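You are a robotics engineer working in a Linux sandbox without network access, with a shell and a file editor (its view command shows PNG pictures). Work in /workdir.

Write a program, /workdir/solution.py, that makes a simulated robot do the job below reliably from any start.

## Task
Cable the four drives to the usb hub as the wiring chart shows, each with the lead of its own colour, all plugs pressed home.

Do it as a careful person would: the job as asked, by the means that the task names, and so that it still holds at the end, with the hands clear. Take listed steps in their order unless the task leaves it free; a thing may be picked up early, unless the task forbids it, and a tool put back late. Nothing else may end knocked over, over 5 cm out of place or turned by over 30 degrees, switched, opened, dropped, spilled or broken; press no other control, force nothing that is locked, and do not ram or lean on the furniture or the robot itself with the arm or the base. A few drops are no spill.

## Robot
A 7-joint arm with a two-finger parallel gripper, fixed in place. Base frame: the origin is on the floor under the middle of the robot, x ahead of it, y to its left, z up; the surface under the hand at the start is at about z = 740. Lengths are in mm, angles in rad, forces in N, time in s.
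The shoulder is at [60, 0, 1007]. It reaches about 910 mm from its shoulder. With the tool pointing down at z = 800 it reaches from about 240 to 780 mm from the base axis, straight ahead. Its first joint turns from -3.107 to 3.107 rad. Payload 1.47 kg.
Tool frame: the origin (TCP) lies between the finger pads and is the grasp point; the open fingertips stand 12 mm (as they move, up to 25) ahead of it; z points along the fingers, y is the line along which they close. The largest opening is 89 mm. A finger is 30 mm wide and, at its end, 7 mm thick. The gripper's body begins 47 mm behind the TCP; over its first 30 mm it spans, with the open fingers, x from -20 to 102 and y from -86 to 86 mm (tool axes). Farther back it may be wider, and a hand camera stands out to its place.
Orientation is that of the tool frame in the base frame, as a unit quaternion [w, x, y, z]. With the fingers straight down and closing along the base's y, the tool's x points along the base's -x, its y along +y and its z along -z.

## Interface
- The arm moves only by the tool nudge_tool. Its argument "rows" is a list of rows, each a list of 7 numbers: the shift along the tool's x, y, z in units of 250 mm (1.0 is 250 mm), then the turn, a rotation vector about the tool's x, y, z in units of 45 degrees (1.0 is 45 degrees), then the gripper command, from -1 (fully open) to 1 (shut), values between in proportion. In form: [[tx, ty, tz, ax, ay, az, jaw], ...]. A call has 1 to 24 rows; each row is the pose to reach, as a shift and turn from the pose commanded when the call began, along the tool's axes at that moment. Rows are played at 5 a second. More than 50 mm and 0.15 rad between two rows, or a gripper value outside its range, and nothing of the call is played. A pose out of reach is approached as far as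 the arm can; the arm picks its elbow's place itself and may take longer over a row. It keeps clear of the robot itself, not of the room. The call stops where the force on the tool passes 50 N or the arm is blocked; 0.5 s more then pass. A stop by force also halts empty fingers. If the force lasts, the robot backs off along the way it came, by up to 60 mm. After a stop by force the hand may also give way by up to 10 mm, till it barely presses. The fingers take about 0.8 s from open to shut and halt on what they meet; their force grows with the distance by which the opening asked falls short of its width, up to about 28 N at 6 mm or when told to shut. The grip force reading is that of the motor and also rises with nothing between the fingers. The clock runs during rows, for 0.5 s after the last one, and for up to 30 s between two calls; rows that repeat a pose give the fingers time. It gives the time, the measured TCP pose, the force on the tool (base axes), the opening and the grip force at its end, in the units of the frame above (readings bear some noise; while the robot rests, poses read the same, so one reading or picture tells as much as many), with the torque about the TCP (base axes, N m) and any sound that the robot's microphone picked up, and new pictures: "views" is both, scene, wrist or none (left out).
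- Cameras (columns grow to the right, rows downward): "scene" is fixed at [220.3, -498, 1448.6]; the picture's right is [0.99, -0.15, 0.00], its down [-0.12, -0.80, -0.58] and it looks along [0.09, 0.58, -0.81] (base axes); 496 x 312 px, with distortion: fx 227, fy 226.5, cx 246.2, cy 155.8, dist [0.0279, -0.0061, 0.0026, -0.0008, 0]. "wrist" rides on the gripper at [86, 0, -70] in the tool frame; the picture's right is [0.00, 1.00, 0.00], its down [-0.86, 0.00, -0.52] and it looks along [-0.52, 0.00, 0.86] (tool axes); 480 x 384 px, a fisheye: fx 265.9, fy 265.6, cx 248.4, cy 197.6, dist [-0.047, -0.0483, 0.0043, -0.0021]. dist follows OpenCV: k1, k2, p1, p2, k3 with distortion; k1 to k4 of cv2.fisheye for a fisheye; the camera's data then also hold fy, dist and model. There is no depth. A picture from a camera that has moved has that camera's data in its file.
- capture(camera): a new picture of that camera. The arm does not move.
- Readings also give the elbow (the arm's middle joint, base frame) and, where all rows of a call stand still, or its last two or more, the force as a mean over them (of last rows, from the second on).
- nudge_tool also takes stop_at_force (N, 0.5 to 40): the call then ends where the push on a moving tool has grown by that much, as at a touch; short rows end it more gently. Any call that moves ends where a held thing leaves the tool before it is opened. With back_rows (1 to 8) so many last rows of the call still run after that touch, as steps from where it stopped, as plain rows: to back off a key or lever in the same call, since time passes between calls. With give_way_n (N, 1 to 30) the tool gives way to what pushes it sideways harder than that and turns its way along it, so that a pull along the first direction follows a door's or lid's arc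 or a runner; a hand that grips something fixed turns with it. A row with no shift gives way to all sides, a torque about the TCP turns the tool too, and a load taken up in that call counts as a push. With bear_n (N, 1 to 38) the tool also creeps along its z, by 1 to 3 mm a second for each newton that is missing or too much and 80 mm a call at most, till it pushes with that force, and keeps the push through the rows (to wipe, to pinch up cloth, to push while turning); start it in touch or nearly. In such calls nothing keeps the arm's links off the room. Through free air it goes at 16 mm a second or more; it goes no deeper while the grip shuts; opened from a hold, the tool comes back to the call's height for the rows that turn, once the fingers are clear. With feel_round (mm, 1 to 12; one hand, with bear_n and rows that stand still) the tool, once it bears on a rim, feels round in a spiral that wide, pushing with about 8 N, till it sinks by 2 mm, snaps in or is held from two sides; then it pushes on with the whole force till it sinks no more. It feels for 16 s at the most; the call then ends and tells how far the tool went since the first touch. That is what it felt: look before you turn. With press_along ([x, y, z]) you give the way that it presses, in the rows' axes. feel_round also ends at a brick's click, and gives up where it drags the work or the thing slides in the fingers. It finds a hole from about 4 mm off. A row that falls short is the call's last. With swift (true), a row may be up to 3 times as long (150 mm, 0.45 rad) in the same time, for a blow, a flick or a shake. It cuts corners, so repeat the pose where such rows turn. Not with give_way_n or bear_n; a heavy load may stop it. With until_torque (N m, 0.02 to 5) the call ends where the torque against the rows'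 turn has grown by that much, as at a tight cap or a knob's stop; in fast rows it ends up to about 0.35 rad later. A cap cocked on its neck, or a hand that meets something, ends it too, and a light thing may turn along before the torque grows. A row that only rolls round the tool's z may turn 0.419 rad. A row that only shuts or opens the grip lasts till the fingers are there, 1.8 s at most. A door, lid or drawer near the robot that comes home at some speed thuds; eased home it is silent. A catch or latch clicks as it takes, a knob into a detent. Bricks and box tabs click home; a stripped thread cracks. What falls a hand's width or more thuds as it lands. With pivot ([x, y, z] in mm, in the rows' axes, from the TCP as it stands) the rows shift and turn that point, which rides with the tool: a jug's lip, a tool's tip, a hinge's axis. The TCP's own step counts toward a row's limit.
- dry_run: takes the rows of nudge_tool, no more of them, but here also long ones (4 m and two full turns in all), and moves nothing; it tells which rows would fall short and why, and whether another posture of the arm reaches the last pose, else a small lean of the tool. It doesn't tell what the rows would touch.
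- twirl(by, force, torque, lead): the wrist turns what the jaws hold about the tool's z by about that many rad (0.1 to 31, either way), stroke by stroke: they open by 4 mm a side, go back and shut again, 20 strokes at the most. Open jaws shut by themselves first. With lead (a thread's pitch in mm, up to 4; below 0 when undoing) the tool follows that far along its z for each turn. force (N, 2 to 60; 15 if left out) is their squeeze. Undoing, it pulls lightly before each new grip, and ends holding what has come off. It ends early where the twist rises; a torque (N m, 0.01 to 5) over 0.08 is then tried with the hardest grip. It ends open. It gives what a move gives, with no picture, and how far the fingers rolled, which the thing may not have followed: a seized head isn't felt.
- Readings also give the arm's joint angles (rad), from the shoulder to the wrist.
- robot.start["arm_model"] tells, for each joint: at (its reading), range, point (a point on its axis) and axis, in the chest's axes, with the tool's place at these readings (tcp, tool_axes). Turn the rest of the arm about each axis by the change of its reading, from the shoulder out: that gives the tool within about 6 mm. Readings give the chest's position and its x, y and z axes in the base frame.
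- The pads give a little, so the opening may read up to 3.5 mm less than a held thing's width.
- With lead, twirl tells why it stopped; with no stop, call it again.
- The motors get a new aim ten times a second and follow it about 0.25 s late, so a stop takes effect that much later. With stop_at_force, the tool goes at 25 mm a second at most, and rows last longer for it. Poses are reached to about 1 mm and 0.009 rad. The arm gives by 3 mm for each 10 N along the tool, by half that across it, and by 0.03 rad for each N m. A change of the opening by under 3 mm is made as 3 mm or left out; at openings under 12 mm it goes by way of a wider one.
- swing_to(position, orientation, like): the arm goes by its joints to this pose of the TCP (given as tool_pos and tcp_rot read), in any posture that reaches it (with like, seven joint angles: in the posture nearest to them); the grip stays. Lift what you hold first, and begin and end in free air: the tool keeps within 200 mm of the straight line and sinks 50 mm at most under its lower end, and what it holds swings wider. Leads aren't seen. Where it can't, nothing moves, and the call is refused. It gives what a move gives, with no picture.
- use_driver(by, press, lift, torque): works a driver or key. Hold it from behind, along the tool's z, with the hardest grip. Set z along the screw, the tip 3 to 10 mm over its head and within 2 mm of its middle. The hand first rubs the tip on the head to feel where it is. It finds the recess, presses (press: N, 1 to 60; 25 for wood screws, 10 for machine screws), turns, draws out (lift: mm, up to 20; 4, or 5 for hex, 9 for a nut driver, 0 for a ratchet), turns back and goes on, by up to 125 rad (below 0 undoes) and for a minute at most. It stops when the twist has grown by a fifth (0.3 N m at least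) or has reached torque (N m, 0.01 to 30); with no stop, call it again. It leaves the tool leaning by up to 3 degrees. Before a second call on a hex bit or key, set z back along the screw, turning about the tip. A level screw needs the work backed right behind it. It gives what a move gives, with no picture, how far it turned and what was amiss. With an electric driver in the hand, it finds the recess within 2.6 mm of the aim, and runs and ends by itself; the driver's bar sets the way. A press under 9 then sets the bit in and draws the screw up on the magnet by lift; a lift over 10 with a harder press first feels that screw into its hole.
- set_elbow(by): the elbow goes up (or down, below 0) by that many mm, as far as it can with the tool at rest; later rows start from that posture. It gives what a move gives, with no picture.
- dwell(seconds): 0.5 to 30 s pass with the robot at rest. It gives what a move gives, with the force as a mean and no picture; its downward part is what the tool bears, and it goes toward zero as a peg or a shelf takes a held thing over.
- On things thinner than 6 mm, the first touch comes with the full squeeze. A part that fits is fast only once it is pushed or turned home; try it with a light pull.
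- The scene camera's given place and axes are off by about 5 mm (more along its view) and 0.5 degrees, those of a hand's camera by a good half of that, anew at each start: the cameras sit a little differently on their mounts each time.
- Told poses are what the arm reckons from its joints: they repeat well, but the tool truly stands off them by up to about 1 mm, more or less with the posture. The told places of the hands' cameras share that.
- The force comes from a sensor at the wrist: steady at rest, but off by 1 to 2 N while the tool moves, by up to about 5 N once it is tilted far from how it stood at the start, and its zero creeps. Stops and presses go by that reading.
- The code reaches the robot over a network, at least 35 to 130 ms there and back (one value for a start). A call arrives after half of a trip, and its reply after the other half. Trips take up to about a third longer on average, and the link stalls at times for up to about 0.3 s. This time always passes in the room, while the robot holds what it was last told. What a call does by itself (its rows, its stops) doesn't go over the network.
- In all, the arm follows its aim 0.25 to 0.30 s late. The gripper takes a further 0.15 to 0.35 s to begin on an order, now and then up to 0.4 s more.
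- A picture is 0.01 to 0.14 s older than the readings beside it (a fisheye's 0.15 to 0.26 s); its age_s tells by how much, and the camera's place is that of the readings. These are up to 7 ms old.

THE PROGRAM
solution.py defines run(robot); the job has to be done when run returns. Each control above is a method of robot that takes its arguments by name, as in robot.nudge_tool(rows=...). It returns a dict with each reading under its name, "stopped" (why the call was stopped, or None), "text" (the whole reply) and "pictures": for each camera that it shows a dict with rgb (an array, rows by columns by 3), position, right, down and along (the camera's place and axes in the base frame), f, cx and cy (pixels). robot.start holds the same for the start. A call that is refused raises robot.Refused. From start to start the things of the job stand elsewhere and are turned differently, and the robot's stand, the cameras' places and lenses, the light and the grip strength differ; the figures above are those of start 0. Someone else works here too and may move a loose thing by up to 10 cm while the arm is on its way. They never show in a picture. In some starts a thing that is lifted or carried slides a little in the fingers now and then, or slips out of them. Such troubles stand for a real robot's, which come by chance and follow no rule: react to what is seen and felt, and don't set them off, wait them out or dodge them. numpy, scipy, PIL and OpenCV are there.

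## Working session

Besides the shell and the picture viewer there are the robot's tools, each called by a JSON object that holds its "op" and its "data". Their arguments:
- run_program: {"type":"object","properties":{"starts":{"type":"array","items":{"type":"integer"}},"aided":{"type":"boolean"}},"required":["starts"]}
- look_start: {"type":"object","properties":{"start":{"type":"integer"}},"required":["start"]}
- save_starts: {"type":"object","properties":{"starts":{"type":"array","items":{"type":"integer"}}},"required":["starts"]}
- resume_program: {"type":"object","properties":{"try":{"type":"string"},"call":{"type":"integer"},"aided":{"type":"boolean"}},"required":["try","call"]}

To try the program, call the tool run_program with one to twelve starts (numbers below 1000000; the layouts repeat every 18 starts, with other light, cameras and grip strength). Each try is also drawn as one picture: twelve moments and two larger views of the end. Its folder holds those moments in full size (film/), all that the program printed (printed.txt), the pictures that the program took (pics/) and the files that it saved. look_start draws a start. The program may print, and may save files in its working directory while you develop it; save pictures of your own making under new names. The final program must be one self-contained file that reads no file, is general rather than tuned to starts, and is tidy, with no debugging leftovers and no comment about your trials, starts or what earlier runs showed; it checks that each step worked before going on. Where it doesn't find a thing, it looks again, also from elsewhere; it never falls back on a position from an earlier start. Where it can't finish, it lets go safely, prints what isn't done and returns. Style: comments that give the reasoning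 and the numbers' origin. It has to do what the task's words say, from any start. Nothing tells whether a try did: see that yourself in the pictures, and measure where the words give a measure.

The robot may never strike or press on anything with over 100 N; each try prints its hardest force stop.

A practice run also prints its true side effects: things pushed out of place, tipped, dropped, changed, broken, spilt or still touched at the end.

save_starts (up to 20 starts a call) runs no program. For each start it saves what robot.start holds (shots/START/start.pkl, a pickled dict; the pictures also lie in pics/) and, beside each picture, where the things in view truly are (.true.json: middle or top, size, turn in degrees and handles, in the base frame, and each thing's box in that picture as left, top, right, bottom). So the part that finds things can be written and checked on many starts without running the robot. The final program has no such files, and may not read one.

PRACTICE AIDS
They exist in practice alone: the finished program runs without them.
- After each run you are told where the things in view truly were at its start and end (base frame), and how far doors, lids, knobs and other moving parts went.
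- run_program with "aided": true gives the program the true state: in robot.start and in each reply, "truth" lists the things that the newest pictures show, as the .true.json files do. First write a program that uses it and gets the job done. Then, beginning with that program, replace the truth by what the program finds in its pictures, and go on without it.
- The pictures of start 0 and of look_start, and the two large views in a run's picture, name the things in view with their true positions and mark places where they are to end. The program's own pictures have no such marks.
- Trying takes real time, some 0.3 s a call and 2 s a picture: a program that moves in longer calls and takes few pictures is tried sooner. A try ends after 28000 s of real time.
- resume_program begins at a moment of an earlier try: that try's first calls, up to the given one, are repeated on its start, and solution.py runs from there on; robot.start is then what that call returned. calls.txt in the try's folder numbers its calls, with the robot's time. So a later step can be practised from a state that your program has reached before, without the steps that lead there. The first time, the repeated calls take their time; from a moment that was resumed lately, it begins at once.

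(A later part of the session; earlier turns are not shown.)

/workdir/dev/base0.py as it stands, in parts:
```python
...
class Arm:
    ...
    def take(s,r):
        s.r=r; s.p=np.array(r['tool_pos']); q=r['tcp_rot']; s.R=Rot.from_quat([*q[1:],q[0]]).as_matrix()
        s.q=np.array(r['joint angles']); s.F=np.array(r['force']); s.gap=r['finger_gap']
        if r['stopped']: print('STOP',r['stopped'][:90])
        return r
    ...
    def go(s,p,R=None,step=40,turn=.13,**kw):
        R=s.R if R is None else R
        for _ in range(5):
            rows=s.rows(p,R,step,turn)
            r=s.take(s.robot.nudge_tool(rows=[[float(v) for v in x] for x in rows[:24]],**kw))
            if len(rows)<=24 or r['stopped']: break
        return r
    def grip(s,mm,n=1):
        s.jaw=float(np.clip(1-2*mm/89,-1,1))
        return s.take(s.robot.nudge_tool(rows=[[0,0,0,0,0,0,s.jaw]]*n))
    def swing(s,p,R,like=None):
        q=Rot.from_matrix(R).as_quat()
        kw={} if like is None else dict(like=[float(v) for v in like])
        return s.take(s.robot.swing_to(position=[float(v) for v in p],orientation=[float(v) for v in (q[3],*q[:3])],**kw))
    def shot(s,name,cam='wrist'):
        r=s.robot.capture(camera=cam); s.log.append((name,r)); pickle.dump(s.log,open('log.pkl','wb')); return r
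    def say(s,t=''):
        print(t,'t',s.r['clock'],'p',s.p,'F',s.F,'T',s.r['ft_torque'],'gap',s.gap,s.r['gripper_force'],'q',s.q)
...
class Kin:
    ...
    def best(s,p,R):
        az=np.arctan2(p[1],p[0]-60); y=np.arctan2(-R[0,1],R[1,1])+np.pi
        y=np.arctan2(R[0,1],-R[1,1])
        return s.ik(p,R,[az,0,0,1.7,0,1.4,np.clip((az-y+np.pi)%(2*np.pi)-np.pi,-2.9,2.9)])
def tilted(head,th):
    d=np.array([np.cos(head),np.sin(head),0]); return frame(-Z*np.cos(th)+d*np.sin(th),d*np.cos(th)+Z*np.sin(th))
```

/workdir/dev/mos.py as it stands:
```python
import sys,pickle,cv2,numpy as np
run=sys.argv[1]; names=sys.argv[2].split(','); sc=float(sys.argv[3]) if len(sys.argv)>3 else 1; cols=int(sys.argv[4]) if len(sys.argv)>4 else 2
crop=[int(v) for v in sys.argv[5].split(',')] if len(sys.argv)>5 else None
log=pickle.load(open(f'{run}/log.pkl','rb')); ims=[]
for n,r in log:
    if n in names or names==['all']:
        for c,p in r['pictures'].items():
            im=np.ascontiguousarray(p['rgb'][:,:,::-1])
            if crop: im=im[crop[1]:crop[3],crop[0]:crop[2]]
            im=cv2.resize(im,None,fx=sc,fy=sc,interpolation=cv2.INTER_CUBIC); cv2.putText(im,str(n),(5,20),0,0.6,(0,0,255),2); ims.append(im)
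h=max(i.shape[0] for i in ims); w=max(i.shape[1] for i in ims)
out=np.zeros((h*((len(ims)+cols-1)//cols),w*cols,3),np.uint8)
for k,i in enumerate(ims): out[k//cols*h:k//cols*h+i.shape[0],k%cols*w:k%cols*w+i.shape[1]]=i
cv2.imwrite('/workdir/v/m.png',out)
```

View /workdir/v/m.png

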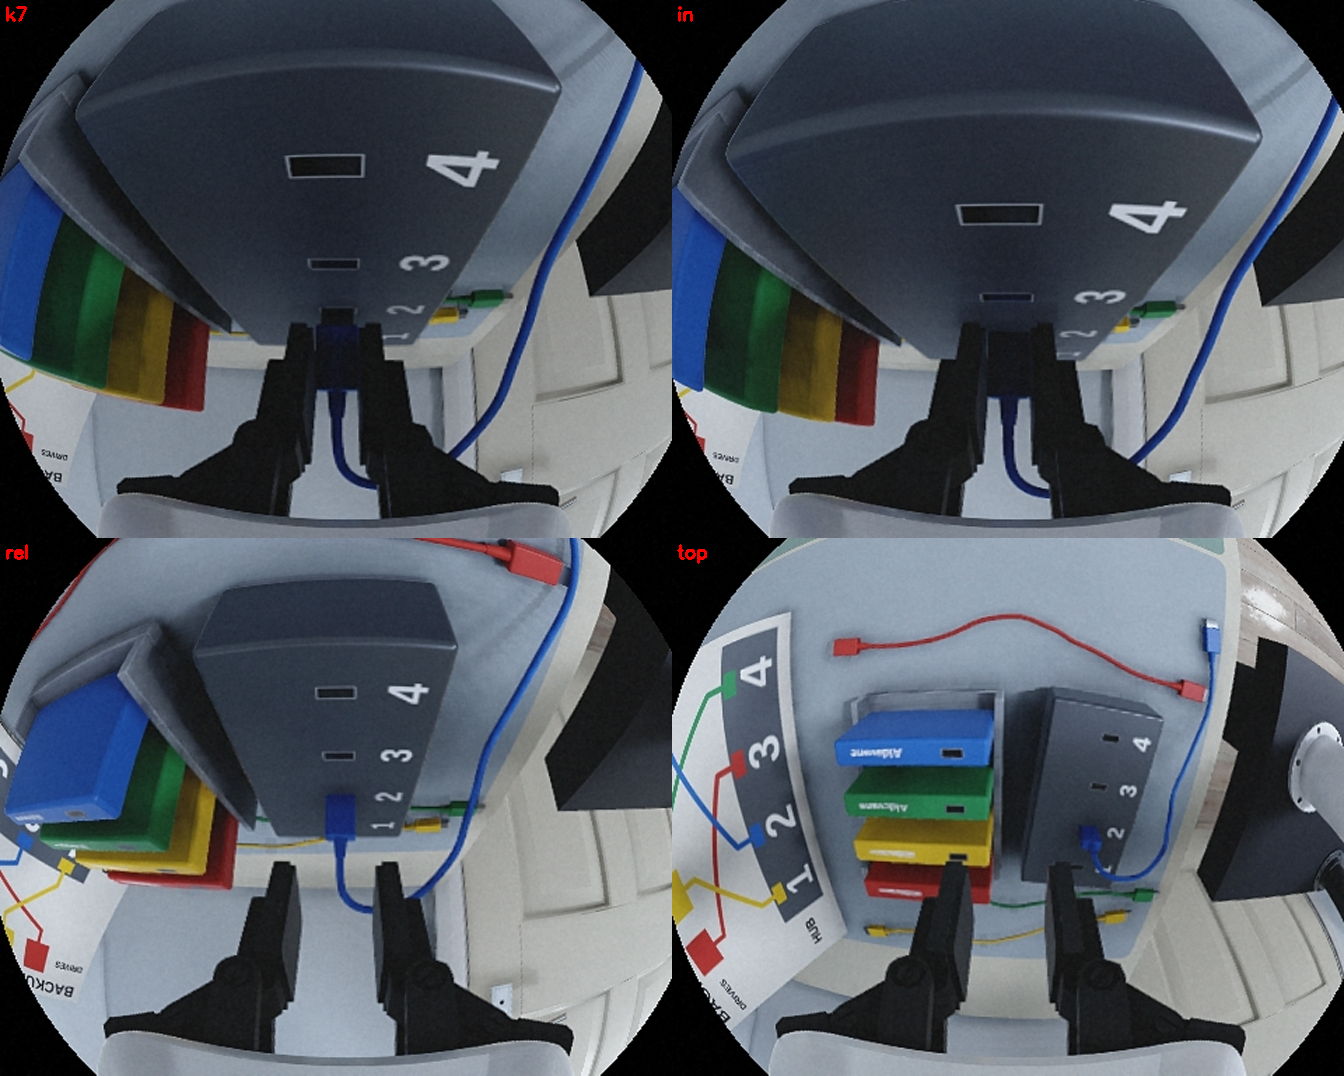

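```bash
cd /workdir/dev && sed -n 10,20p ../runs/006_start4/calls.txt && cat > e5.py <<'E'
def run(robot):
    a=Arm(robot,1)
    tip=np.array([5.84,0,47.18]); th=np.radians(55); port=np.array([372.1,81.4,788])
    ex=np.array([np.cos(np.radians(-94)),np.sin(np.radians(-94)),0]); ey=np.cross(Z,ex)
    def peck(dx,dy,yaw=0,tilt=0,F=8):
        R=tilted(np.radians(-94+yaw),th-np.pi/2+np.radians(tilt)); g=port+dx*ex+dy*ey+Z*1.5
        for i in range(4):
            a.go(g-R@tip,R,turn=.06)
            if np.linalg.norm((a.p+a.R@tip-g)[:2])<.3: break
        def w(): d=a.p+a.R@tip-port; return np.array([d@ex,d@ey,d[2]])
        w0=w()
        r=a.take(robot.nudge_tool(rows=[[0,0,0,0,0,0,1]]*8,bear_n=F,press_along=[float(v) for v in a.R.T@-Z]))
        print(dx,dy,yaw,tilt,w0,w(),a.F,r.get('heard'),end=' ')
        a.go(a.p+Z*8,step=2); print(a.F[2])
    for dx in (0,1,2,3,-1,-2,-3): peck(dx,0)
    for dy in (1,2,3,-1,-2,-3): peck(0,dy)
    for y in (6,12,-20): peck(0,0,y)
    for t in (6,12,-6): peck(0,0,0,t)
    peck(0,0)
    a.go(a.p+Z*90)
    for y in (60,120,180): a.go([375,81,930],tilted(np.radians(-94+y),0 if y<180 else -.5),turn=.08)
    R=tilted(np.radians(86),th-np.pi/2); a.go(port+Z*15-R@tip,R,step=15)
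    peck(0,0,180)
    print([(t['centre'],t['yaw'],t['tilt']) for t in a.shot('e')['truth'] if t['name']=='blue usb plug'],a.p+a.R@tip)
E
cat base0.py e5.py > ../solution.py
```

```text
10 17.9 s capture
11 23.3 s nudge_tool
12 24.5 s nudge_tool
13 24.6 s capture
14 26.3 s nudge_tool
15 27.4 s nudge_tool
16 27.4 s capture
17 28.2 s nudge_tool
18 29.4 s nudge_tool
19 30.6 s nudge_tool
20 31.8 s nudge_tool
```

{"op": "resume_program", "data": {"try": "006_start4", "call": 14, "aided": true}}

```text
start 4: the program ran to its end; ended at 170 s after 112 calls; force stops 0; side effects: wire blue lead b is still touched; picture: runs/007_start4/film.png
truly, at the start (base frame, mm): red usb lead middle [438.0, -68.0, 743.0]; red usb plug middle [284.0, -46.0, 744.0], turned -94.0 degrees; red usb plug middle [594.0, -66.0, 744.0], turned -94.0 degrees; yellow usb lead middle [452.0, 276.0, 743.0]; yellow usb plug middle [302.0, 235.0, 744.0], turned -79.0 degrees; yellow usb plug middle [607.0, 292.0, 744.0], turned -79.0 degrees; green usb lead middle [430.0, 204.0, 743.0]; green usb plug middle [275.0, 198.0, 744.0], turned -92.0 degrees; green usb plug middle [585.0, 185.0, 744.0], turned -92.0 degrees; blue usb lead middle [510.0, -156.0, 743.0]; blue usb plug middle [357.0, -129.0, 744.0], turned -95.0 degrees; blue usb plug middle [665.0, -157.0, 744.0], turned -95.0 degrees; usb hub middle [375.0, 60.0, 764.0], turned -94.0 degrees; drive bank middle [510.0, 65.0, 785.0], turned -88.0 degrees
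truly, at the end (base frame, mm): red usb lead middle [438.0, -68.0, 743.0]; red usb plug middle [284.0, -46.0, 744.0], turned -94.0 degrees; red usb plug middle [594.0, -66.0, 744.0], turned -94.0 degrees; yellow usb lead middle [452.0, 276.0, 743.0]; yellow usb plug middle [302.0, 235.0, 744.0], turned -79.0 degrees; yellow usb plug middle [607.0, 292.0, 744.0], turned -79.0 degrees; green usb lead middle [430.0, 204.0, 743.0]; green usb plug middle [275.0, 198.0, 744.0], turned -92.0 degrees; green usb plug middle [585.0, 185.0, 744.0], turned -92.0 degrees; blue usb lead middle [414.0, 24.0, 805.0]; blue usb plug middle [355.0, -67.0, 747.0], turned 108.0 degrees; blue usb plug middle [373.0, 82.0, 813.0], turned -4.0 degrees; usb hub middle [375.0, 60.0, 764.0], turned -94.0 degrees; drive bank middle [510.0, 65.0, 785.0], turned -88.0 degrees; wiring chart middle [757.0, 97.0, 873.0], turned -89.0 degrees; power pack middle [520.0, -250.0, 753.0], turned 4.0 degrees
truly, parts that move: brown card box left back ear turns from 90 (shut) to 0 (open) degrees: 0 at the start, 0 to 0 on the way, 0 at the end; brown card box left side turns from 90 (shut) to 0 (open) degrees: 0 at the start, 0 to 0 on the way, 0 at the end; brown card box left lid wing turns from 90 (shut) to 0 (open) degrees: 0 at the start, 0 to 0 on the way, 0 at the end; brown card box left front ear turns from 90 (shut) to 0 (open) degrees: -0 at the start, -0 to -0 on the way, -0 at the end
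0 0 0 0 [ 0.02 -0.01  1.54] [ 0.72  0.71 -1.63] [-1.6  0.4  7.6] None -0.2
1 0 0 0 [0.61 0.36 0.47] [ 0.8   0.45 -1.95] [-0.8  0.4  7.1] None -0.2
2 0 0 0 [2.1  0.03 2.33] [ 1.36  0.53 -1.71] [-2.1  0.4  6.4] None -0.1
3 0 0 0 [ 3.11 -0.1   1.7 ] [ 3.05  0.5  -2.43] [-1.8  0.3  7.9] None 0.1
-1 0 0 0 [-0.8   0.22  1.14] [-1.1   0.73 -0.53] [-2.8  0.3  8.7] None -0.1
-2 0 0 0 [-2.74  0.19  0.7 ] [-2.46  0.33 -0.44] [-2.4  0.5  8.3] None -0.2
-3 0 0 0 [-2.88  0.27  1.68] [-2.41  0.45 -0.26] [-2.   0.5  6.2] None -0.1
0 1 0 0 [0.02 1.78 1.58] [-0.09  1.8  -0.87] [-2.8  0.4  8.6] None -0.1
0 2 0 0 [-0.92  1.52  1.4 ] [-0.77  1.95 -0.43] [-2.6  0.   8.6] None -0.4
0 3 0 0 [0.03 3.08 1.28] [-0.23  3.05 -0.48] [-2.7  0.4  8.5] None -0.1
0 -1 0 0 [ 0.27 -0.45  2.27] [ 0.64  0.45 -2.54] [-1.5 -1.5  7.5] None -0.2
0 -2 0 0 [-0.38 -2.7   1.67] [ 0.35 -2.15 -0.61] [-1.5 -2.   7.7] None -0.2
0 -3 0 0 [ 0.2  -3.14  1.2 ] [ 0.13 -2.98 -0.67] [-1.8  0.   6.5] None -0.3
0 0 6 0 [0.12 0.23 1.7 ] [ 0.5   0.83 -2.41] [-1.8 -1.3  7.9] None -0.1
0 0 12 0 [-0.61 -0.46  1.39] [-0.84  0.04 -2.2 ] [-1.3  0.   6.2] None 0.0
0 0 -20 0 [0.49 0.55 1.48] [ 0.68  0.69 -1.45] [-1.8 -2.4  7.6] None -0.2
0 0 0 6 [-0.23  0.04  1.86] [ 0.01  1.02 -2.66] [-1.3  0.4  7.8] None -0.3
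0 0 0 12 [ 0.09 -0.16  1.81] [ 0.48  0.53 -2.87] [-1.1  0.3  7.3] None -0.4
0 0 0 -6 [0.01 0.8  1.19] [-0.21  0.85 -2.39] [-0.6  0.3  6.5] None -0.2
0 0 0 0 [ 0.36 -0.75  1.33] [ 0.41  0.59 -2.93] [-0.5 -0.4  7.5] None -0.2
0 0 180 0 [-0.32  0.1   1.34] [-0.28  0.09 -2.42] [-2.1 -0.8  8.6] None -0.3
[([355.0, -67.0, 747.0], 108.0, 78), ([373.0, 82.0, 813.0], -4.0, 2)] [372.13  81.81 790.44]
```

```bash
cd /workdir/dev
cat > e6.py <<'E'
def run(robot):
    a=Arm(robot,1); K=Kin(pickle.load(open('/workdir/shots/4/start.pkl','rb'))) if 'arm_model' not in robot.start else Kin(robot.start)
    tip=np.array([5.84,0,47.18]); th=np.radians(55); port=np.array([372.1,81.4,788])
    def tr(n): print([(t['centre'],t['yaw'],t['tilt']) for t in a.shot(n)['truth'] if t['name'] in('blue usb plug','usb hub','drive bank')],a.p+a.R@tip)
    R=tilted(np.radians(86),th-np.pi/2)
    a.go(a.p+Z*80)
    for h,t in ((0,0),(1.5,-.6)):
        Rr=tilted(h,t); p=np.array([375,60,920.]); a.swing(p,Rr,K.best(p,Rr)[0]); a.say('sw')
    p=port+Z*25-R@tip; a.swing(p,R,K.best(p,R)[0]); a.say('sw'); print(p,K.best(p,R)[0])
    p=port+Z*15-R@tip; a.swing(p,R,K.best(p,R)[0]); a.say('sw'); print(p)
    print(robot.dry_run(rows=[[0,0,-.2,0,0,0,1],[0,0,-3,0,0,0,1]]))
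    for i in range(2): a.go(port+Z*2-R@tip,R,step=15)
    for F,n in ((8,6),(20,8),(28,8),(34,8)):
        r=a.take(robot.nudge_tool(rows=[[0,0,0,0,0,0,1]]*n,bear_n=F,press_along=[float(v) for v in a.R.T@-Z])); print(F,r['clock'],a.p+a.R@tip,a.F,r.get('heard'))
    tr('in')
    r=a.go(a.p+Z*14,step=1,stop_at_force=38); print(a.F,a.p+a.R@tip,r.get('heard'))
    tr('pull')
    a.grip(24); a.say('open'); a.go(a.p-a.R[:,2]*80,step=10); a.grip(0)
    a.go([385,-60,900],tilted(0,0)); a.go([395,-55,790],step=20)
    for k in range(3):
        a.go(a.p+[0,25 if k==0 else 4,0],step=2,stop_at_force=12); a.say('hub')
    a.go(a.p+[0,-15,0]); a.go([520,-50,900]); a.go([520,-40,835],step=20)
    for k in range(3):
        a.go(a.p+[0,27 if k==0 else 4,0],step=2,stop_at_force=12); a.say('bank')
    a.go(a.p+[0,-15,0]); a.go([450,0,1000]); tr('end')
E
cat base0.py e6.py > ../solution.py
```

```text
(no output)
```

{"op": "resume_program", "data": {"try": "006_start4", "call": 14, "aided": true}}

```text
start 4: the program ran to its end; ended at 74 s after 32 calls; force stops 0; side effects: none; picture: runs/008_start4/film.png
truly, at the start (base frame, mm): red usb lead middle [438.0, -68.0, 743.0]; red usb plug middle [284.0, -46.0, 744.0], turned -94.0 degrees; red usb plug middle [594.0, -66.0, 744.0], turned -94.0 degrees; yellow usb lead middle [452.0, 276.0, 743.0]; yellow usb plug middle [302.0, 235.0, 744.0], turned -79.0 degrees; yellow usb plug middle [607.0, 292.0, 744.0], turned -79.0 degrees; green usb lead middle [430.0, 204.0, 743.0]; green usb plug middle [275.0, 198.0, 744.0], turned -92.0 degrees; green usb plug middle [585.0, 185.0, 744.0], turned -92.0 degrees; blue usb lead middle [510.0, -156.0, 743.0]; blue usb plug middle [357.0, -129.0, 744.0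], turned -95.0 degrees; blue usb plug middle [665.0, -157.0, 744.0], turned -95.0 degrees; usb hub middle [375.0, 60.0, 764.0], turned -94.0 degrees; drive bank middle [510.0, 65.0, 785.0], turned -88.0 degrees
truly, at the end (base frame, mm): red usb lead middle [438.0, -68.0, 743.0]; red usb plug middle [284.0, -46.0, 744.0], turned -94.0 degrees; red usb plug middle [594.0, -66.0, 744.0], turned -94.0 degrees; yellow usb lead middle [452.0, 276.0, 743.0]; yellow usb plug middle [302.0, 235.0, 744.0], turned -79.0 degrees; yellow usb plug middle [607.0, 292.0, 744.0], turned -79.0 degrees; green usb lead middle [430.0, 204.0, 743.0]; green usb plug middle [275.0, 198.0, 744.0], turned -92.0 degrees; green usb plug middle [585.0, 185.0, 744.0], turned -92.0 degrees; blue usb lead middle [422.0, 36.0, 803.0]; blue usb plug middle [383.0, -75.0, 748.0], turned 119.0 degrees; blue usb plug middle [372.0, 100.0, 807.0], turned -1.0 degrees; drive bank middle [510.0, 65.0, 785.0], turned -88.0 degrees; usb hub middle [374.0, 77.0, 764.0], turned -91.0 degrees; power pack middle [520.0, -250.0, 753.0], turned 4.0 degrees; wiring chart middle [757.0, 97.0, 873.0], turned -89.0 degrees
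truly, parts that move: brown card box left front ear turns from 90 (shut) to 0 (open) degrees: -0 at the start, -0 to -0 on the way, -0 at the end; brown card box left side turns from 90 (shut) to 0 (open) degrees: 0 at the start, 0 to 0 on the way, 0 at the end; brown card box left back ear turns from 90 (shut) to 0 (open) degrees: 0 at the start, 0 to 0 on the way, 0 at the end
]}, {'name': 'blue usb plug', 'centre': [372.0, 82.0, 825.0], 'size': [16.0, 9.0, 44.0], 'yaw': -5.0, 'tilt': 0, 'foot_top_z': [803.0, 847.0]}, {'name': 'usb hub', 'centre': [375.0, 60.0, 764.0], 'size': [176.0, 90.0, 48.0], 'yaw': -94.0, 'tilt': 0, 'foot_top_z': [740.0, 788.0]}, {'name': 'drive bank', 'centre': [510.0, 65.0, 785.0], 'size': [176.0, 124.0, 90.0], 'yaw': -88.0, 'tilt': 0, 'foot_top_z': [740.0, 830.0]}, {'name': 'wiring chart', 'centre': [757.0, 97.0, 873.0], 'size': [420.0, 193.0, 265.0], 'yaw': -89.0, 'tilt': 0, 'foot_top_z': [740.0, 1005.0]}, {'name': 'power pack', 'centre': [520.0, -250.0, 753.0], 'size': [60.0, 42.0, 26.0], 'yaw': 4.0, 'tilt': 0, 'foot_top_z': [740.0, 766.0]}], 'pictures': {}}
8 36.4 [372.81  82.15 785.77] [-2.7  0.4  9.7] None
20 38.6 [373.55  82.72 783.31] [-3.3 -0.1 20.5] None
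28 40.8 [374.13  84.72 780.71] [-5.2  1.8 27.1] None
34 43.0 [373.54  84.69 775.27] [-6.8  0.9 34.1] None
[([383.0, -75.0, 748.0], 119.0, 75), ([374.0, 84.0, 806.0], -4.0, 11), ([375.0, 60.0, 764.0], -94.0, 0), ([510.0, 65.0, 785.0], -88.0, 0)] [373.54  84.69 775.27]
[-0.4  5.9 -1.4] [373.2   85.01 775.68] None
[([383.0, -75.0, 748.0], 119.0, 75), ([373.0, 84.0, 806.0], -4.0, 9), ([375.0, 60.0, 764.0], -94.0, 0), ([510.0, 65.0, 785.0], -88.0, 0)] [373.2   85.01 775.68]
open t 48.3 p [374.8 106.8 818. ] F [-0.2  0.2  0. ] T [-0.01, -0.03, 0.01] gap 23.9 0.1 q [ 0.54  0.1   0.07  2.42 -0.53  1.09 -0.54]
hub t 60.0 p [396.9 -32.  792.2] F [ 0.9 -7.1  1.6] T [-0.03, -0.02, -0.07] gap 0.0 22.3 q [ 0.2  -0.08 -0.3   2.72 -0.04  0.5  -0.06]
hub t 61.0 p [396.1 -28.6 791.6] F [ 1.2 -8.4  1.6] T [0.01, -0.01, -0.04] gap 0.0 21.5 q [ 0.2  -0.08 -0.29  2.72 -0.04  0.49 -0.05]
hub t 62.0 p [396.1 -24.8 791.9] F [ 0.1 -7.8  2.7] T [-0.01, -0.03, -0.02] gap 0.0 22.1 q [ 0.2  -0.08 -0.28  2.72 -0.04  0.5  -0.04]
STOP stopped in row 14: the force on the tool changed by as much as was asked; the commanded po
bank t 69.4 p [520.2 -20.6 835.1] F [ 0.1 -0.8  0. ] T [0.03, 0.0, 0.0] gap 0.0 22.2 q [ 0.21  0.17 -0.26  2.25  0.06  0.73 -0.08]
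bank t 70.4 p [520.3 -20.6 835.1] F [-1.4 -6.5  0.8] T [-0.06, 0.01, 0.07] gap 0.0 21.9 q [ 0.21  0.17 -0.26  2.25  0.07  0.73 -0.1 ]
bank t 71.6 p [520.2 -20.6 835.1] F [ -0.3 -12.6   0.2] T [-0.05, 0.02, 0.1] gap 0.0 22.2 q [ 0.21  0.17 -0.26  2.25  0.06  0.73 -0.08]
[([383.0, -75.0, 748.0], 119.0, 75), ([372.0, 100.0, 807.0], -1.0, 6), ([510.0, 65.0, 785.0], -88.0, 0), ([374.0, 77.0, 764.0], -91.0, 0)] [455.83  -0.12 953.24]
```

```bash
cd /workdir/dev && head -7 ../runs/008_start4/printed.txt | cut -c1-620; python3 - <<'E'
s=open('e6.py').read()
s=s.replace("    print(robot.dry_run(rows=[[0,0,-.2,0,0,0,1],[0,0,-3,0,0,0,1]]))\n","")
s=s.replace("((8,6),(20,8),(28,8),(34,8))","((8,5),(15,5))").replace(",'usb hub','drive bank'",",")
i=s.index("    r=a.go(a.p+Z*14")
s=s[:i]+'''    a.go(a.p+Z*2); a.say('relax')
    a.grip(22); a.say('open'); tr('open')
    R=tilted(np.radians(86),0)
    a.go(port+Z*(24.8+45),R,step=8,turn=.1); a.go(port+Z*(24.8+45),R); a.say('up'); tr('up')
    a.grip(7); a.say('closed'); tr('closed')
    for F,n in ((6,8),(20,5),(30,5),(38,5)):
        r=a.take(robot.nudge_tool(rows=[[0,0,0,0,0,0,a.jaw]]*n,bear_n=F)); print(F,r['clock'],a.p-port-Z*24.8,a.F,r.get('heard'),a.gap); tr('F%d'%F)
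    a.go(a.p+Z*14); a.grip(24); a.go(a.p+Z*100,step=15); tr('end')
'''
open('e7.py','w').write(s)
E
cat base0.py e7.py > ../solution.py
```

```text
sw t 29.2 p [375.  60. 920.] F [-0.2 -0.2 -0.1] T [0.06, -0.03, -0.01] gap 16.0 28.0 q [ 0.18 -0.46  0.01  2.62  0.    0.98  0.18]
sw t 31.1 p [375.1  59.8 920.4] F [-0.5 -0.5 -0.1] T [0.06, -0.05, 0.03] gap 16.0 27.9 q [ 0.51 -0.2   0.01  2.43 -0.5   1.31 -0.74]
sw t 32.1 p [373.2 103.4 855.3] F [ 0.1  0.2 -0.1] T [-0.01, 0.02, -0.02] gap 16.0 27.4 q [ 0.55  0.01  0.07  2.41 -0.5   1.18 -0.58]
[373.65 103.62 855.  ] [ 0.61  0.01  0.    2.41 -0.5   1.19 -0.59]
sw t 33.0 p [373.4 104.  845.1] F [-0.3  0.2 -0.2] T [-0.03, -0.03, 0.02] gap 16.0 27.9 q [ 0.54  0.03  0.07  2.42 -0.51  1.16 -0.57]
[373.65 103.62 845.  ]
{'stopped': None, 'text': 'would fall short: row 2 (row 2: the arm is stretched; short by 355.0 mm and 0.0 rad; no clear posture reaches the last pose from here)', 'would fall short': 'row 2 (row 2: the arm is stretched; short by 355.0 mm and 0.0 rad; no clear posture reaches the last pose from here)', 'truth': [{'name': 'red usb lead', 'centre': [438.0, -68.0, 743.0], 'corners': [[573.0, -65.0, 744.0], [573.0, -65.0, 744.0], [305.0, -47.0, 744.0], [305.0, -47.0, 744.0]], 'top_z': 745.0}, {'name': 'red usb plug', 'centre': [284.0, -46.0, 744.0], 'size': [16.0, 9.0, 44.0], 'yaw': -94.0, 'tilt': 90, 'foot_top_z': [
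```

{"op": "resume_program", "data": {"try": "006_start4", "call": 14, "aided": true}}

```text
start 4: the program ran to its end; ended at 55 s after 30 calls; force stops 1, the hardest at 50 N; side effects: wire blue lead b is still touched; wire blue lead is still touched; picture: runs/009_start4/film.png
truly, at the start (base frame, mm): red usb lead middle [438.0, -68.0, 743.0]; red usb plug middle [284.0, -46.0, 744.0], turned -94.0 degrees; red usb plug middle [594.0, -66.0, 744.0], turned -94.0 degrees; yellow usb lead middle [452.0, 276.0, 743.0]; yellow usb plug middle [302.0, 235.0, 744.0], turned -79.0 degrees; yellow usb plug middle [607.0, 292.0, 744.0], turned -79.0 degrees; green usb lead middle [430.0, 204.0, 743.0]; green usb plug middle [275.0, 198.0, 744.0], turned -92.0 degrees; green usb plug middle [585.0, 185.0, 744.0], turned -92.0 degrees; blue usb lead middle [510.0, -156.0, 743.0]; blue usb plug middle [357.0, -129.0, 744.0], turned -95.0 degrees; blue usb plug middle [665.0, -157.0, 744.0], turned -95.0 degrees; usb hub middle [375.0, 60.0, 764.0], turned -94.0 degrees; drive bank middle [510.0, 65.0, 785.0], turned -88.0 degrees
truly, at the end (base frame, mm): red usb lead middle [438.0, -68.0, 743.0]; red usb plug middle [284.0, -46.0, 744.0], turned -94.0 degrees; red usb plug middle [594.0, -66.0, 744.0], turned -94.0 degrees; yellow usb lead middle [452.0, 276.0, 743.0]; yellow usb plug middle [302.0, 235.0, 744.0], turned -79.0 degrees; yellow usb plug middle [607.0, 292.0, 744.0], turned -79.0 degrees; green usb lead middle [430.0, 204.0, 743.0]; green usb plug middle [275.0, 198.0, 744.0], turned -92.0 degrees; green usb plug middle [585.0, 185.0, 744.0], turned -92.0 degrees; blue usb lead middle [396.0, 13.0, 880.0]; blue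 usb plug middle [375.0, -76.0, 758.0], turned 124.0 degrees; blue usb plug middle [371.0, 91.0, 923.0], turned -47.0 degrees; usb hub middle [375.0, 60.0, 764.0], turned -94.0 degrees; drive bank middle [510.0, 65.0, 785.0], turned -88.0 degrees; wiring chart middle [757.0, 97.0, 873.0], turned -89.0 degrees; power pack middle [520.0, -250.0, 753.0], turned 4.0 degrees
truly, parts that move: brown card box left front ear turns from 90 (shut) to 0 (open) degrees: -0 at the start, -0 to -0 on the way, -0 at the end
sw t 29.2 p [375.  60. 920.] F [-0.2 -0.2 -0.1] T [0.06, -0.03, -0.01] gap 16.0 28.0 q [ 0.18 -0.46  0.01  2.62  0.    0.98  0.18]
sw t 31.1 p [375.1  59.8 920.4] F [-0.5 -0.5 -0.1] T [0.06, -0.05, 0.03] gap 16.0 27.9 q [ 0.51 -0.2   0.01  2.43 -0.5   1.31 -0.74]
sw t 32.1 p [373.2 103.4 855.3] F [ 0.1  0.2 -0.1] T [-0.01, 0.02, -0.02] gap 16.0 27.4 q [ 0.55  0.01  0.07  2.41 -0.5   1.18 -0.58]
[373.65 103.62 855.  ] [ 0.61  0.01  0.    2.41 -0.5   1.19 -0.59]
sw t 33.0 p [373.4 104.  845.1] F [-0.3  0.2 -0.2] T [-0.03, -0.03, 0.02] gap 16.0 27.9 q [ 0.54  0.03  0.07  2.42 -0.51  1.16 -0.57]
[373.65 103.62 845.  ]
8 36.1 [373.19  81.36 787.13] [-2.2 -0.6  9.6] None
15 37.7 [373.2   81.38 787.14] [-3.7 -1.2 14.4] None
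[([383.0, -75.0, 748.0], 119.0, 75), ([374.0, 82.0, 809.0], -5.0, 3)] [373.2   81.38 787.14]
relax t 38.5 p [374.7 104.1 828.8] F [-2.3  0.3  8.8] T [-0.21, 0.08, -0.03] gap 16.0 27.4 q [ 0.54  0.09  0.07  2.41 -0.53  1.13 -0.54]
open t 40.3 p [374.6 104.1 829. ] F [-0.1  0.1  0. ] T [0.0, -0.01, 0.0] gap 22.0 0.1 q [ 0.54  0.09  0.07  2.41 -0.53  1.13 -0.54]
[([384.0, -76.0, 747.0], 124.0, 82), ([371.0, 89.0, 810.0], -2.0, 21)] [372.93  81.32 787.31]
up t 43.2 p [371.3  82.2 858.1] F [-0.1  0.   0. ] T [0.0, -0.01, 0.0] gap 22.0 0.1 q [ 0.45 -0.33 -0.2   2.71 -0.1   0.76 -1.16]
[([384.0, -76.0, 747.0], 124.0, 82), ([368.0, 69.0, 831.0], 9.0, 13)] [371.72  87.89 810.9 ]
closed t 44.4 p [371.3  82.2 858. ] F [-0.1  0.   0. ] T [0.01, -0.01, 0.0] gap 17.7 27.8 q [ 0.45 -0.33 -0.2   2.71 -0.1   0.76 -1.16]
[([384.0, -76.0, 747.0], 124.0, 82), ([370.0, 68.0, 830.0], 6.0, 6)] [371.72  87.89 810.8 ]
6 46.7 [-0.3  0.3 26.1] [-1.9  0.1  4.2] None 17.7
[([384.0, -76.0, 747.0], 124.0, 82), ([371.0, 68.0, 810.0], 6.0, 6)] [372.16  87.33 791.7 ]
20 48.3 [ 0.5  2.  25.8] [-7.9  2.9 19.1] None 17.3
[([384.0, -76.0, 747.0], 124.0, 82), ([371.0, 69.0, 810.0], 3.0, 6)] [372.89  88.96 791.39]
30 50.0 [ 1.4  2.7 25.2] [-9.7  3.3 29.2] None 17.3
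[([384.0, -76.0, 747.0], 124.0, 82), ([372.0, 69.0, 810.0], 0.0, 7)] [373.87  89.59 790.78]
STOP stopped in row 3: the force on the tool passed its limit at 50 N (the readings are from af
38 51.1 [ 0.6  2.4 20.5] [-0.4  0.   0.6] None 16.0
[([384.0, -76.0, 747.0], 124.0, 82), ([372.0, 69.0, 810.0], -4.0, 3)] [372.87  89.23 786.07]
[([375.0, -75.0, 758.0], 124.0, 43), ([371.0, 91.0, 923.0], -47.0, 21)] [373.3   89.23 900.47]
```

```bash
cd /workdir && python3 dev/mos.py runs/009_start4 up,F6,F38,end 1.2 2
```

```text
(no output)
```

View /workdir/v/m.png

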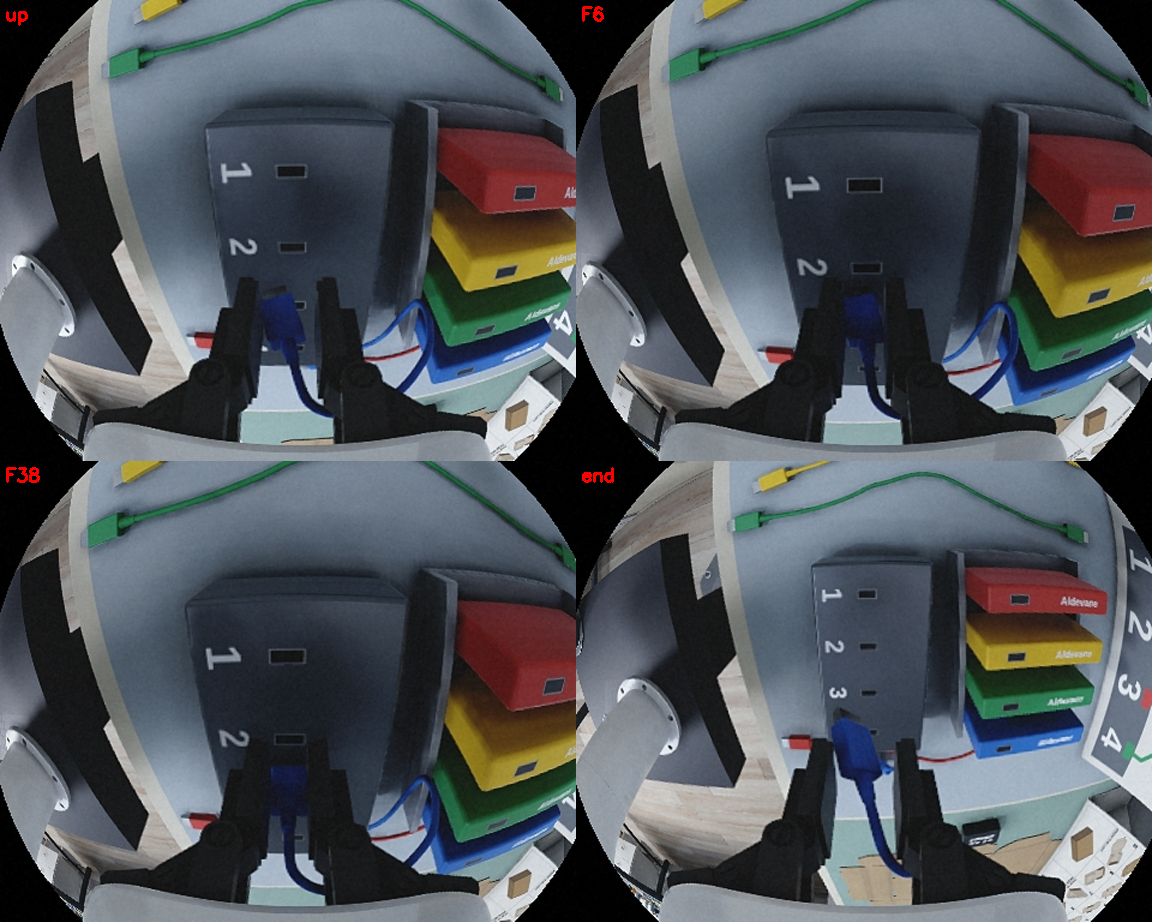

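```bash
cd /workdir/dev && python3 - <<'E'
s=open('e7.py').read()
i=s.index("    for i in range(2): a.go(port+Z*2"); j=s.index("    tr('in')")
s=s[:i]+'''    def w(): return a.p+a.R@tip-port
    def bear(F,n=4):
        r=a.take(robot.nudge_tool(rows=[[0,0,0,0,0,0,1]]*n,bear_n=F,press_along=[float(v) for v in a.R.T@-Z])); print(F,r['clock'],w(),a.F,r.get('heard'))
    for off in ([0,.7,0],[0,2.5,0],[-1.5,0,0]):
        for h in (7,2.5): a.go(port+off+Z*h-R@tip,R); print(w())
        a.go(port+off-Z*4-R@tip,R,step=1.2,stop_at_force=2); print(w(),a.F); z0=w()[2]
        bear(12)
        if z0-w()[2]>1.1: break
        a.go(a.p+Z*16)
    bear(18)
'''+s[j:]
s=s.replace("a.go(a.p+Z*2); a.say('relax')","a.go(a.p+a.F*[.15,.15,.25]); a.say('relax')").replace("24.8+45","24.8+40").replace("a.grip(7)","a.grip(8)").replace("((6,8),(20,5),(30,5),(38,5))","((6,5),(20,4),(30,4),(36,4))").replace("; a.say('sw')","")
open('e8.py','w').write(s)
E
cat base0.py e8.py > ../solution.py
```

```text
(no output)
```

{"op": "resume_program", "data": {"try": "006_start4", "call": 14, "aided": true}}

```text
start 4: the program ran to its end; ended at 57 s after 31 calls; force stops 0; side effects: none; picture: runs/010_start4/film.png
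truly, at the start (base frame, mm): red usb lead middle [438.0, -68.0, 743.0]; red usb plug middle [284.0, -46.0, 744.0], turned -94.0 degrees; red usb plug middle [594.0, -66.0, 744.0], turned -94.0 degrees; yellow usb lead middle [452.0, 276.0, 743.0]; yellow usb plug middle [302.0, 235.0, 744.0], turned -79.0 degrees; yellow usb plug middle [607.0, 292.0, 744.0], turned -79.0 degrees; green usb lead middle [430.0, 204.0, 743.0]; green usb plug middle [275.0, 198.0, 744.0], turned -92.0 degrees; green usb plug middle [585.0, 185.0, 744.0], turned -92.0 degrees; blue usb lead middle [510.0, -156.0, 743.0]; blue usb plug middle [357.0, -129.0, 744.0], turned -95.0 degrees; blue usb plug middle [665.0, -157.0, 744.0], turned -95.0 degrees; usb hub middle [375.0, 60.0, 764.0], turned -94.0 degrees; drive bank middle [510.0, 65.0, 785.0], turned -88.0 degrees
truly, at the end (base frame, mm): red usb lead middle [438.0, -68.0, 743.0]; red usb plug middle [284.0, -46.0, 744.0], turned -94.0 degrees; red usb plug middle [594.0, -66.0, 744.0], turned -94.0 degrees; yellow usb lead middle [452.0, 276.0, 743.0]; yellow usb plug middle [302.0, 235.0, 744.0], turned -79.0 degrees; yellow usb plug middle [607.0, 292.0, 744.0], turned -79.0 degrees; green usb lead middle [430.0, 204.0, 743.0]; green usb plug middle [275.0, 198.0, 744.0], turned -92.0 degrees; green usb plug middle [585.0, 185.0, 744.0], turned -92.0 degrees; blue usb lead middle [425.0, 16.0, 807.0]; blue usb plug middle [383.0, -82.0, 747.0], turned 113.0 degrees; blue usb plug middle [373.0, 80.0, 801.0], turned -4.0 degrees; usb hub middle [375.0, 60.0, 764.0], turned -94.0 degrees; drive bank middle [510.0, 65.0, 785.0], turned -88.0 degrees; wiring chart middle [757.0, 97.0, 873.0], turned -89.0 degrees; power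 pack middle [520.0, -250.0, 753.0], turned 4.0 degrees
truly, parts that move: brown card box left front ear turns from 90 (shut) to 0 (open) degrees: -0 at the start, -0 to -0 on the way, -0 at the end
[373.65 103.62 855.  ] [ 0.61  0.01  0.    2.41 -0.5   1.19 -0.59]
[373.65 103.62 845.  ]
[-0.04  1.39  7.2 ]
[0.04 0.51 2.53]
STOP stopped in row 4: the force on the tool changed by as much as was asked; the commanded pos
[0.12 0.14 0.01] [-0.1  0.3  0. ]
12 37.6 [ 0.59  0.31 -2.4 ] [-3.1 -1.  11.9] None
18 39.0 [ 0.81  0.44 -4.27] [-2.  -1.  15.2] None
[([385.0, -75.0, 748.0], 120.0, 74), ([373.0, 82.0, 806.0], -5.0, 3)] [372.91  81.84 783.73]
relax t 39.9 p [374.2 104.1 825.7] F [0.6 0.  4.8] T [-0.11, -0.01, 0.01] gap 16.0 27.6 q [ 0.53  0.08  0.08  2.42 -0.53  1.11 -0.53]
open t 41.7 p [374.2 104.2 825.8] F [0. 0. 0.] T [0.01, -0.01, 0.01] gap 22.0 0.1 q [ 0.53  0.08  0.08  2.42 -0.53  1.11 -0.53]
[([385.0, -75.0, 748.0], 120.0, 73), ([373.0, 83.0, 806.0], -4.0, 5)] [372.83  81.78 783.9 ]
up t 44.5 p [371.7  82.  852.6] F [ 0.   0.2 -0.3] T [0.01, -0.01, 0.0] gap 22.0 0.0 q [ 0.44 -0.32 -0.19  2.72 -0.09  0.74 -1.18]
[([382.0, -82.0, 747.0], 114.0, 81), ([372.0, 79.0, 807.0], -4.0, 6)] [372.1   87.83 805.42]
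closed t 46.0 p [371.6  81.9 853.5] F [-0.2 -0.1  0.1] T [0.01, 0.0, 0.0] gap 8.4 0.8 q [ 0.44 -0.32 -0.19  2.72 -0.09  0.74 -1.18]
[([383.0, -82.0, 747.0], 113.0, 81), ([372.0, 79.0, 807.0], -4.0, 6)] [372.    87.73 806.32]
6 47.6 [ 0.4  0.5 31.2] [0.4 0.1 1.8] None 8.0
[([383.0, -82.0, 747.0], 114.0, 81), ([372.0, 78.0, 807.0], -4.0, 7)] [372.9   87.73 796.82]
20 49.0 [ 1.7  1.2 29.8] [-5.5  1.3 20.1] None 8.7
[([382.0, -82.0, 747.0], 114.0, 81), ([373.0, 79.0, 806.0], -4.0, 5)] [374.2   88.56 795.44]
30 51.1 [ 0.6  3.5 25. ] [-12.3   6.   30.1] snap 6.1
[([383.0, -82.0, 747.0], 113.0, 81), ([373.0, 81.0, 801.0], -4.0, 1)] [373.09  90.86 790.64]
36 52.6 [ 0.8  3.7 24.9] [-14.6   5.7  35.3] None 6.1
[([382.0, -82.0, 747.0], 114.0, 81), ([373.0, 81.0, 801.0], -4.0, 1)] [373.22  91.   790.53]
[([383.0, -82.0, 747.0], 113.0, 81), ([373.0, 80.0, 801.0], -4.0, 3)] [372.4   87.06 889.74]
```

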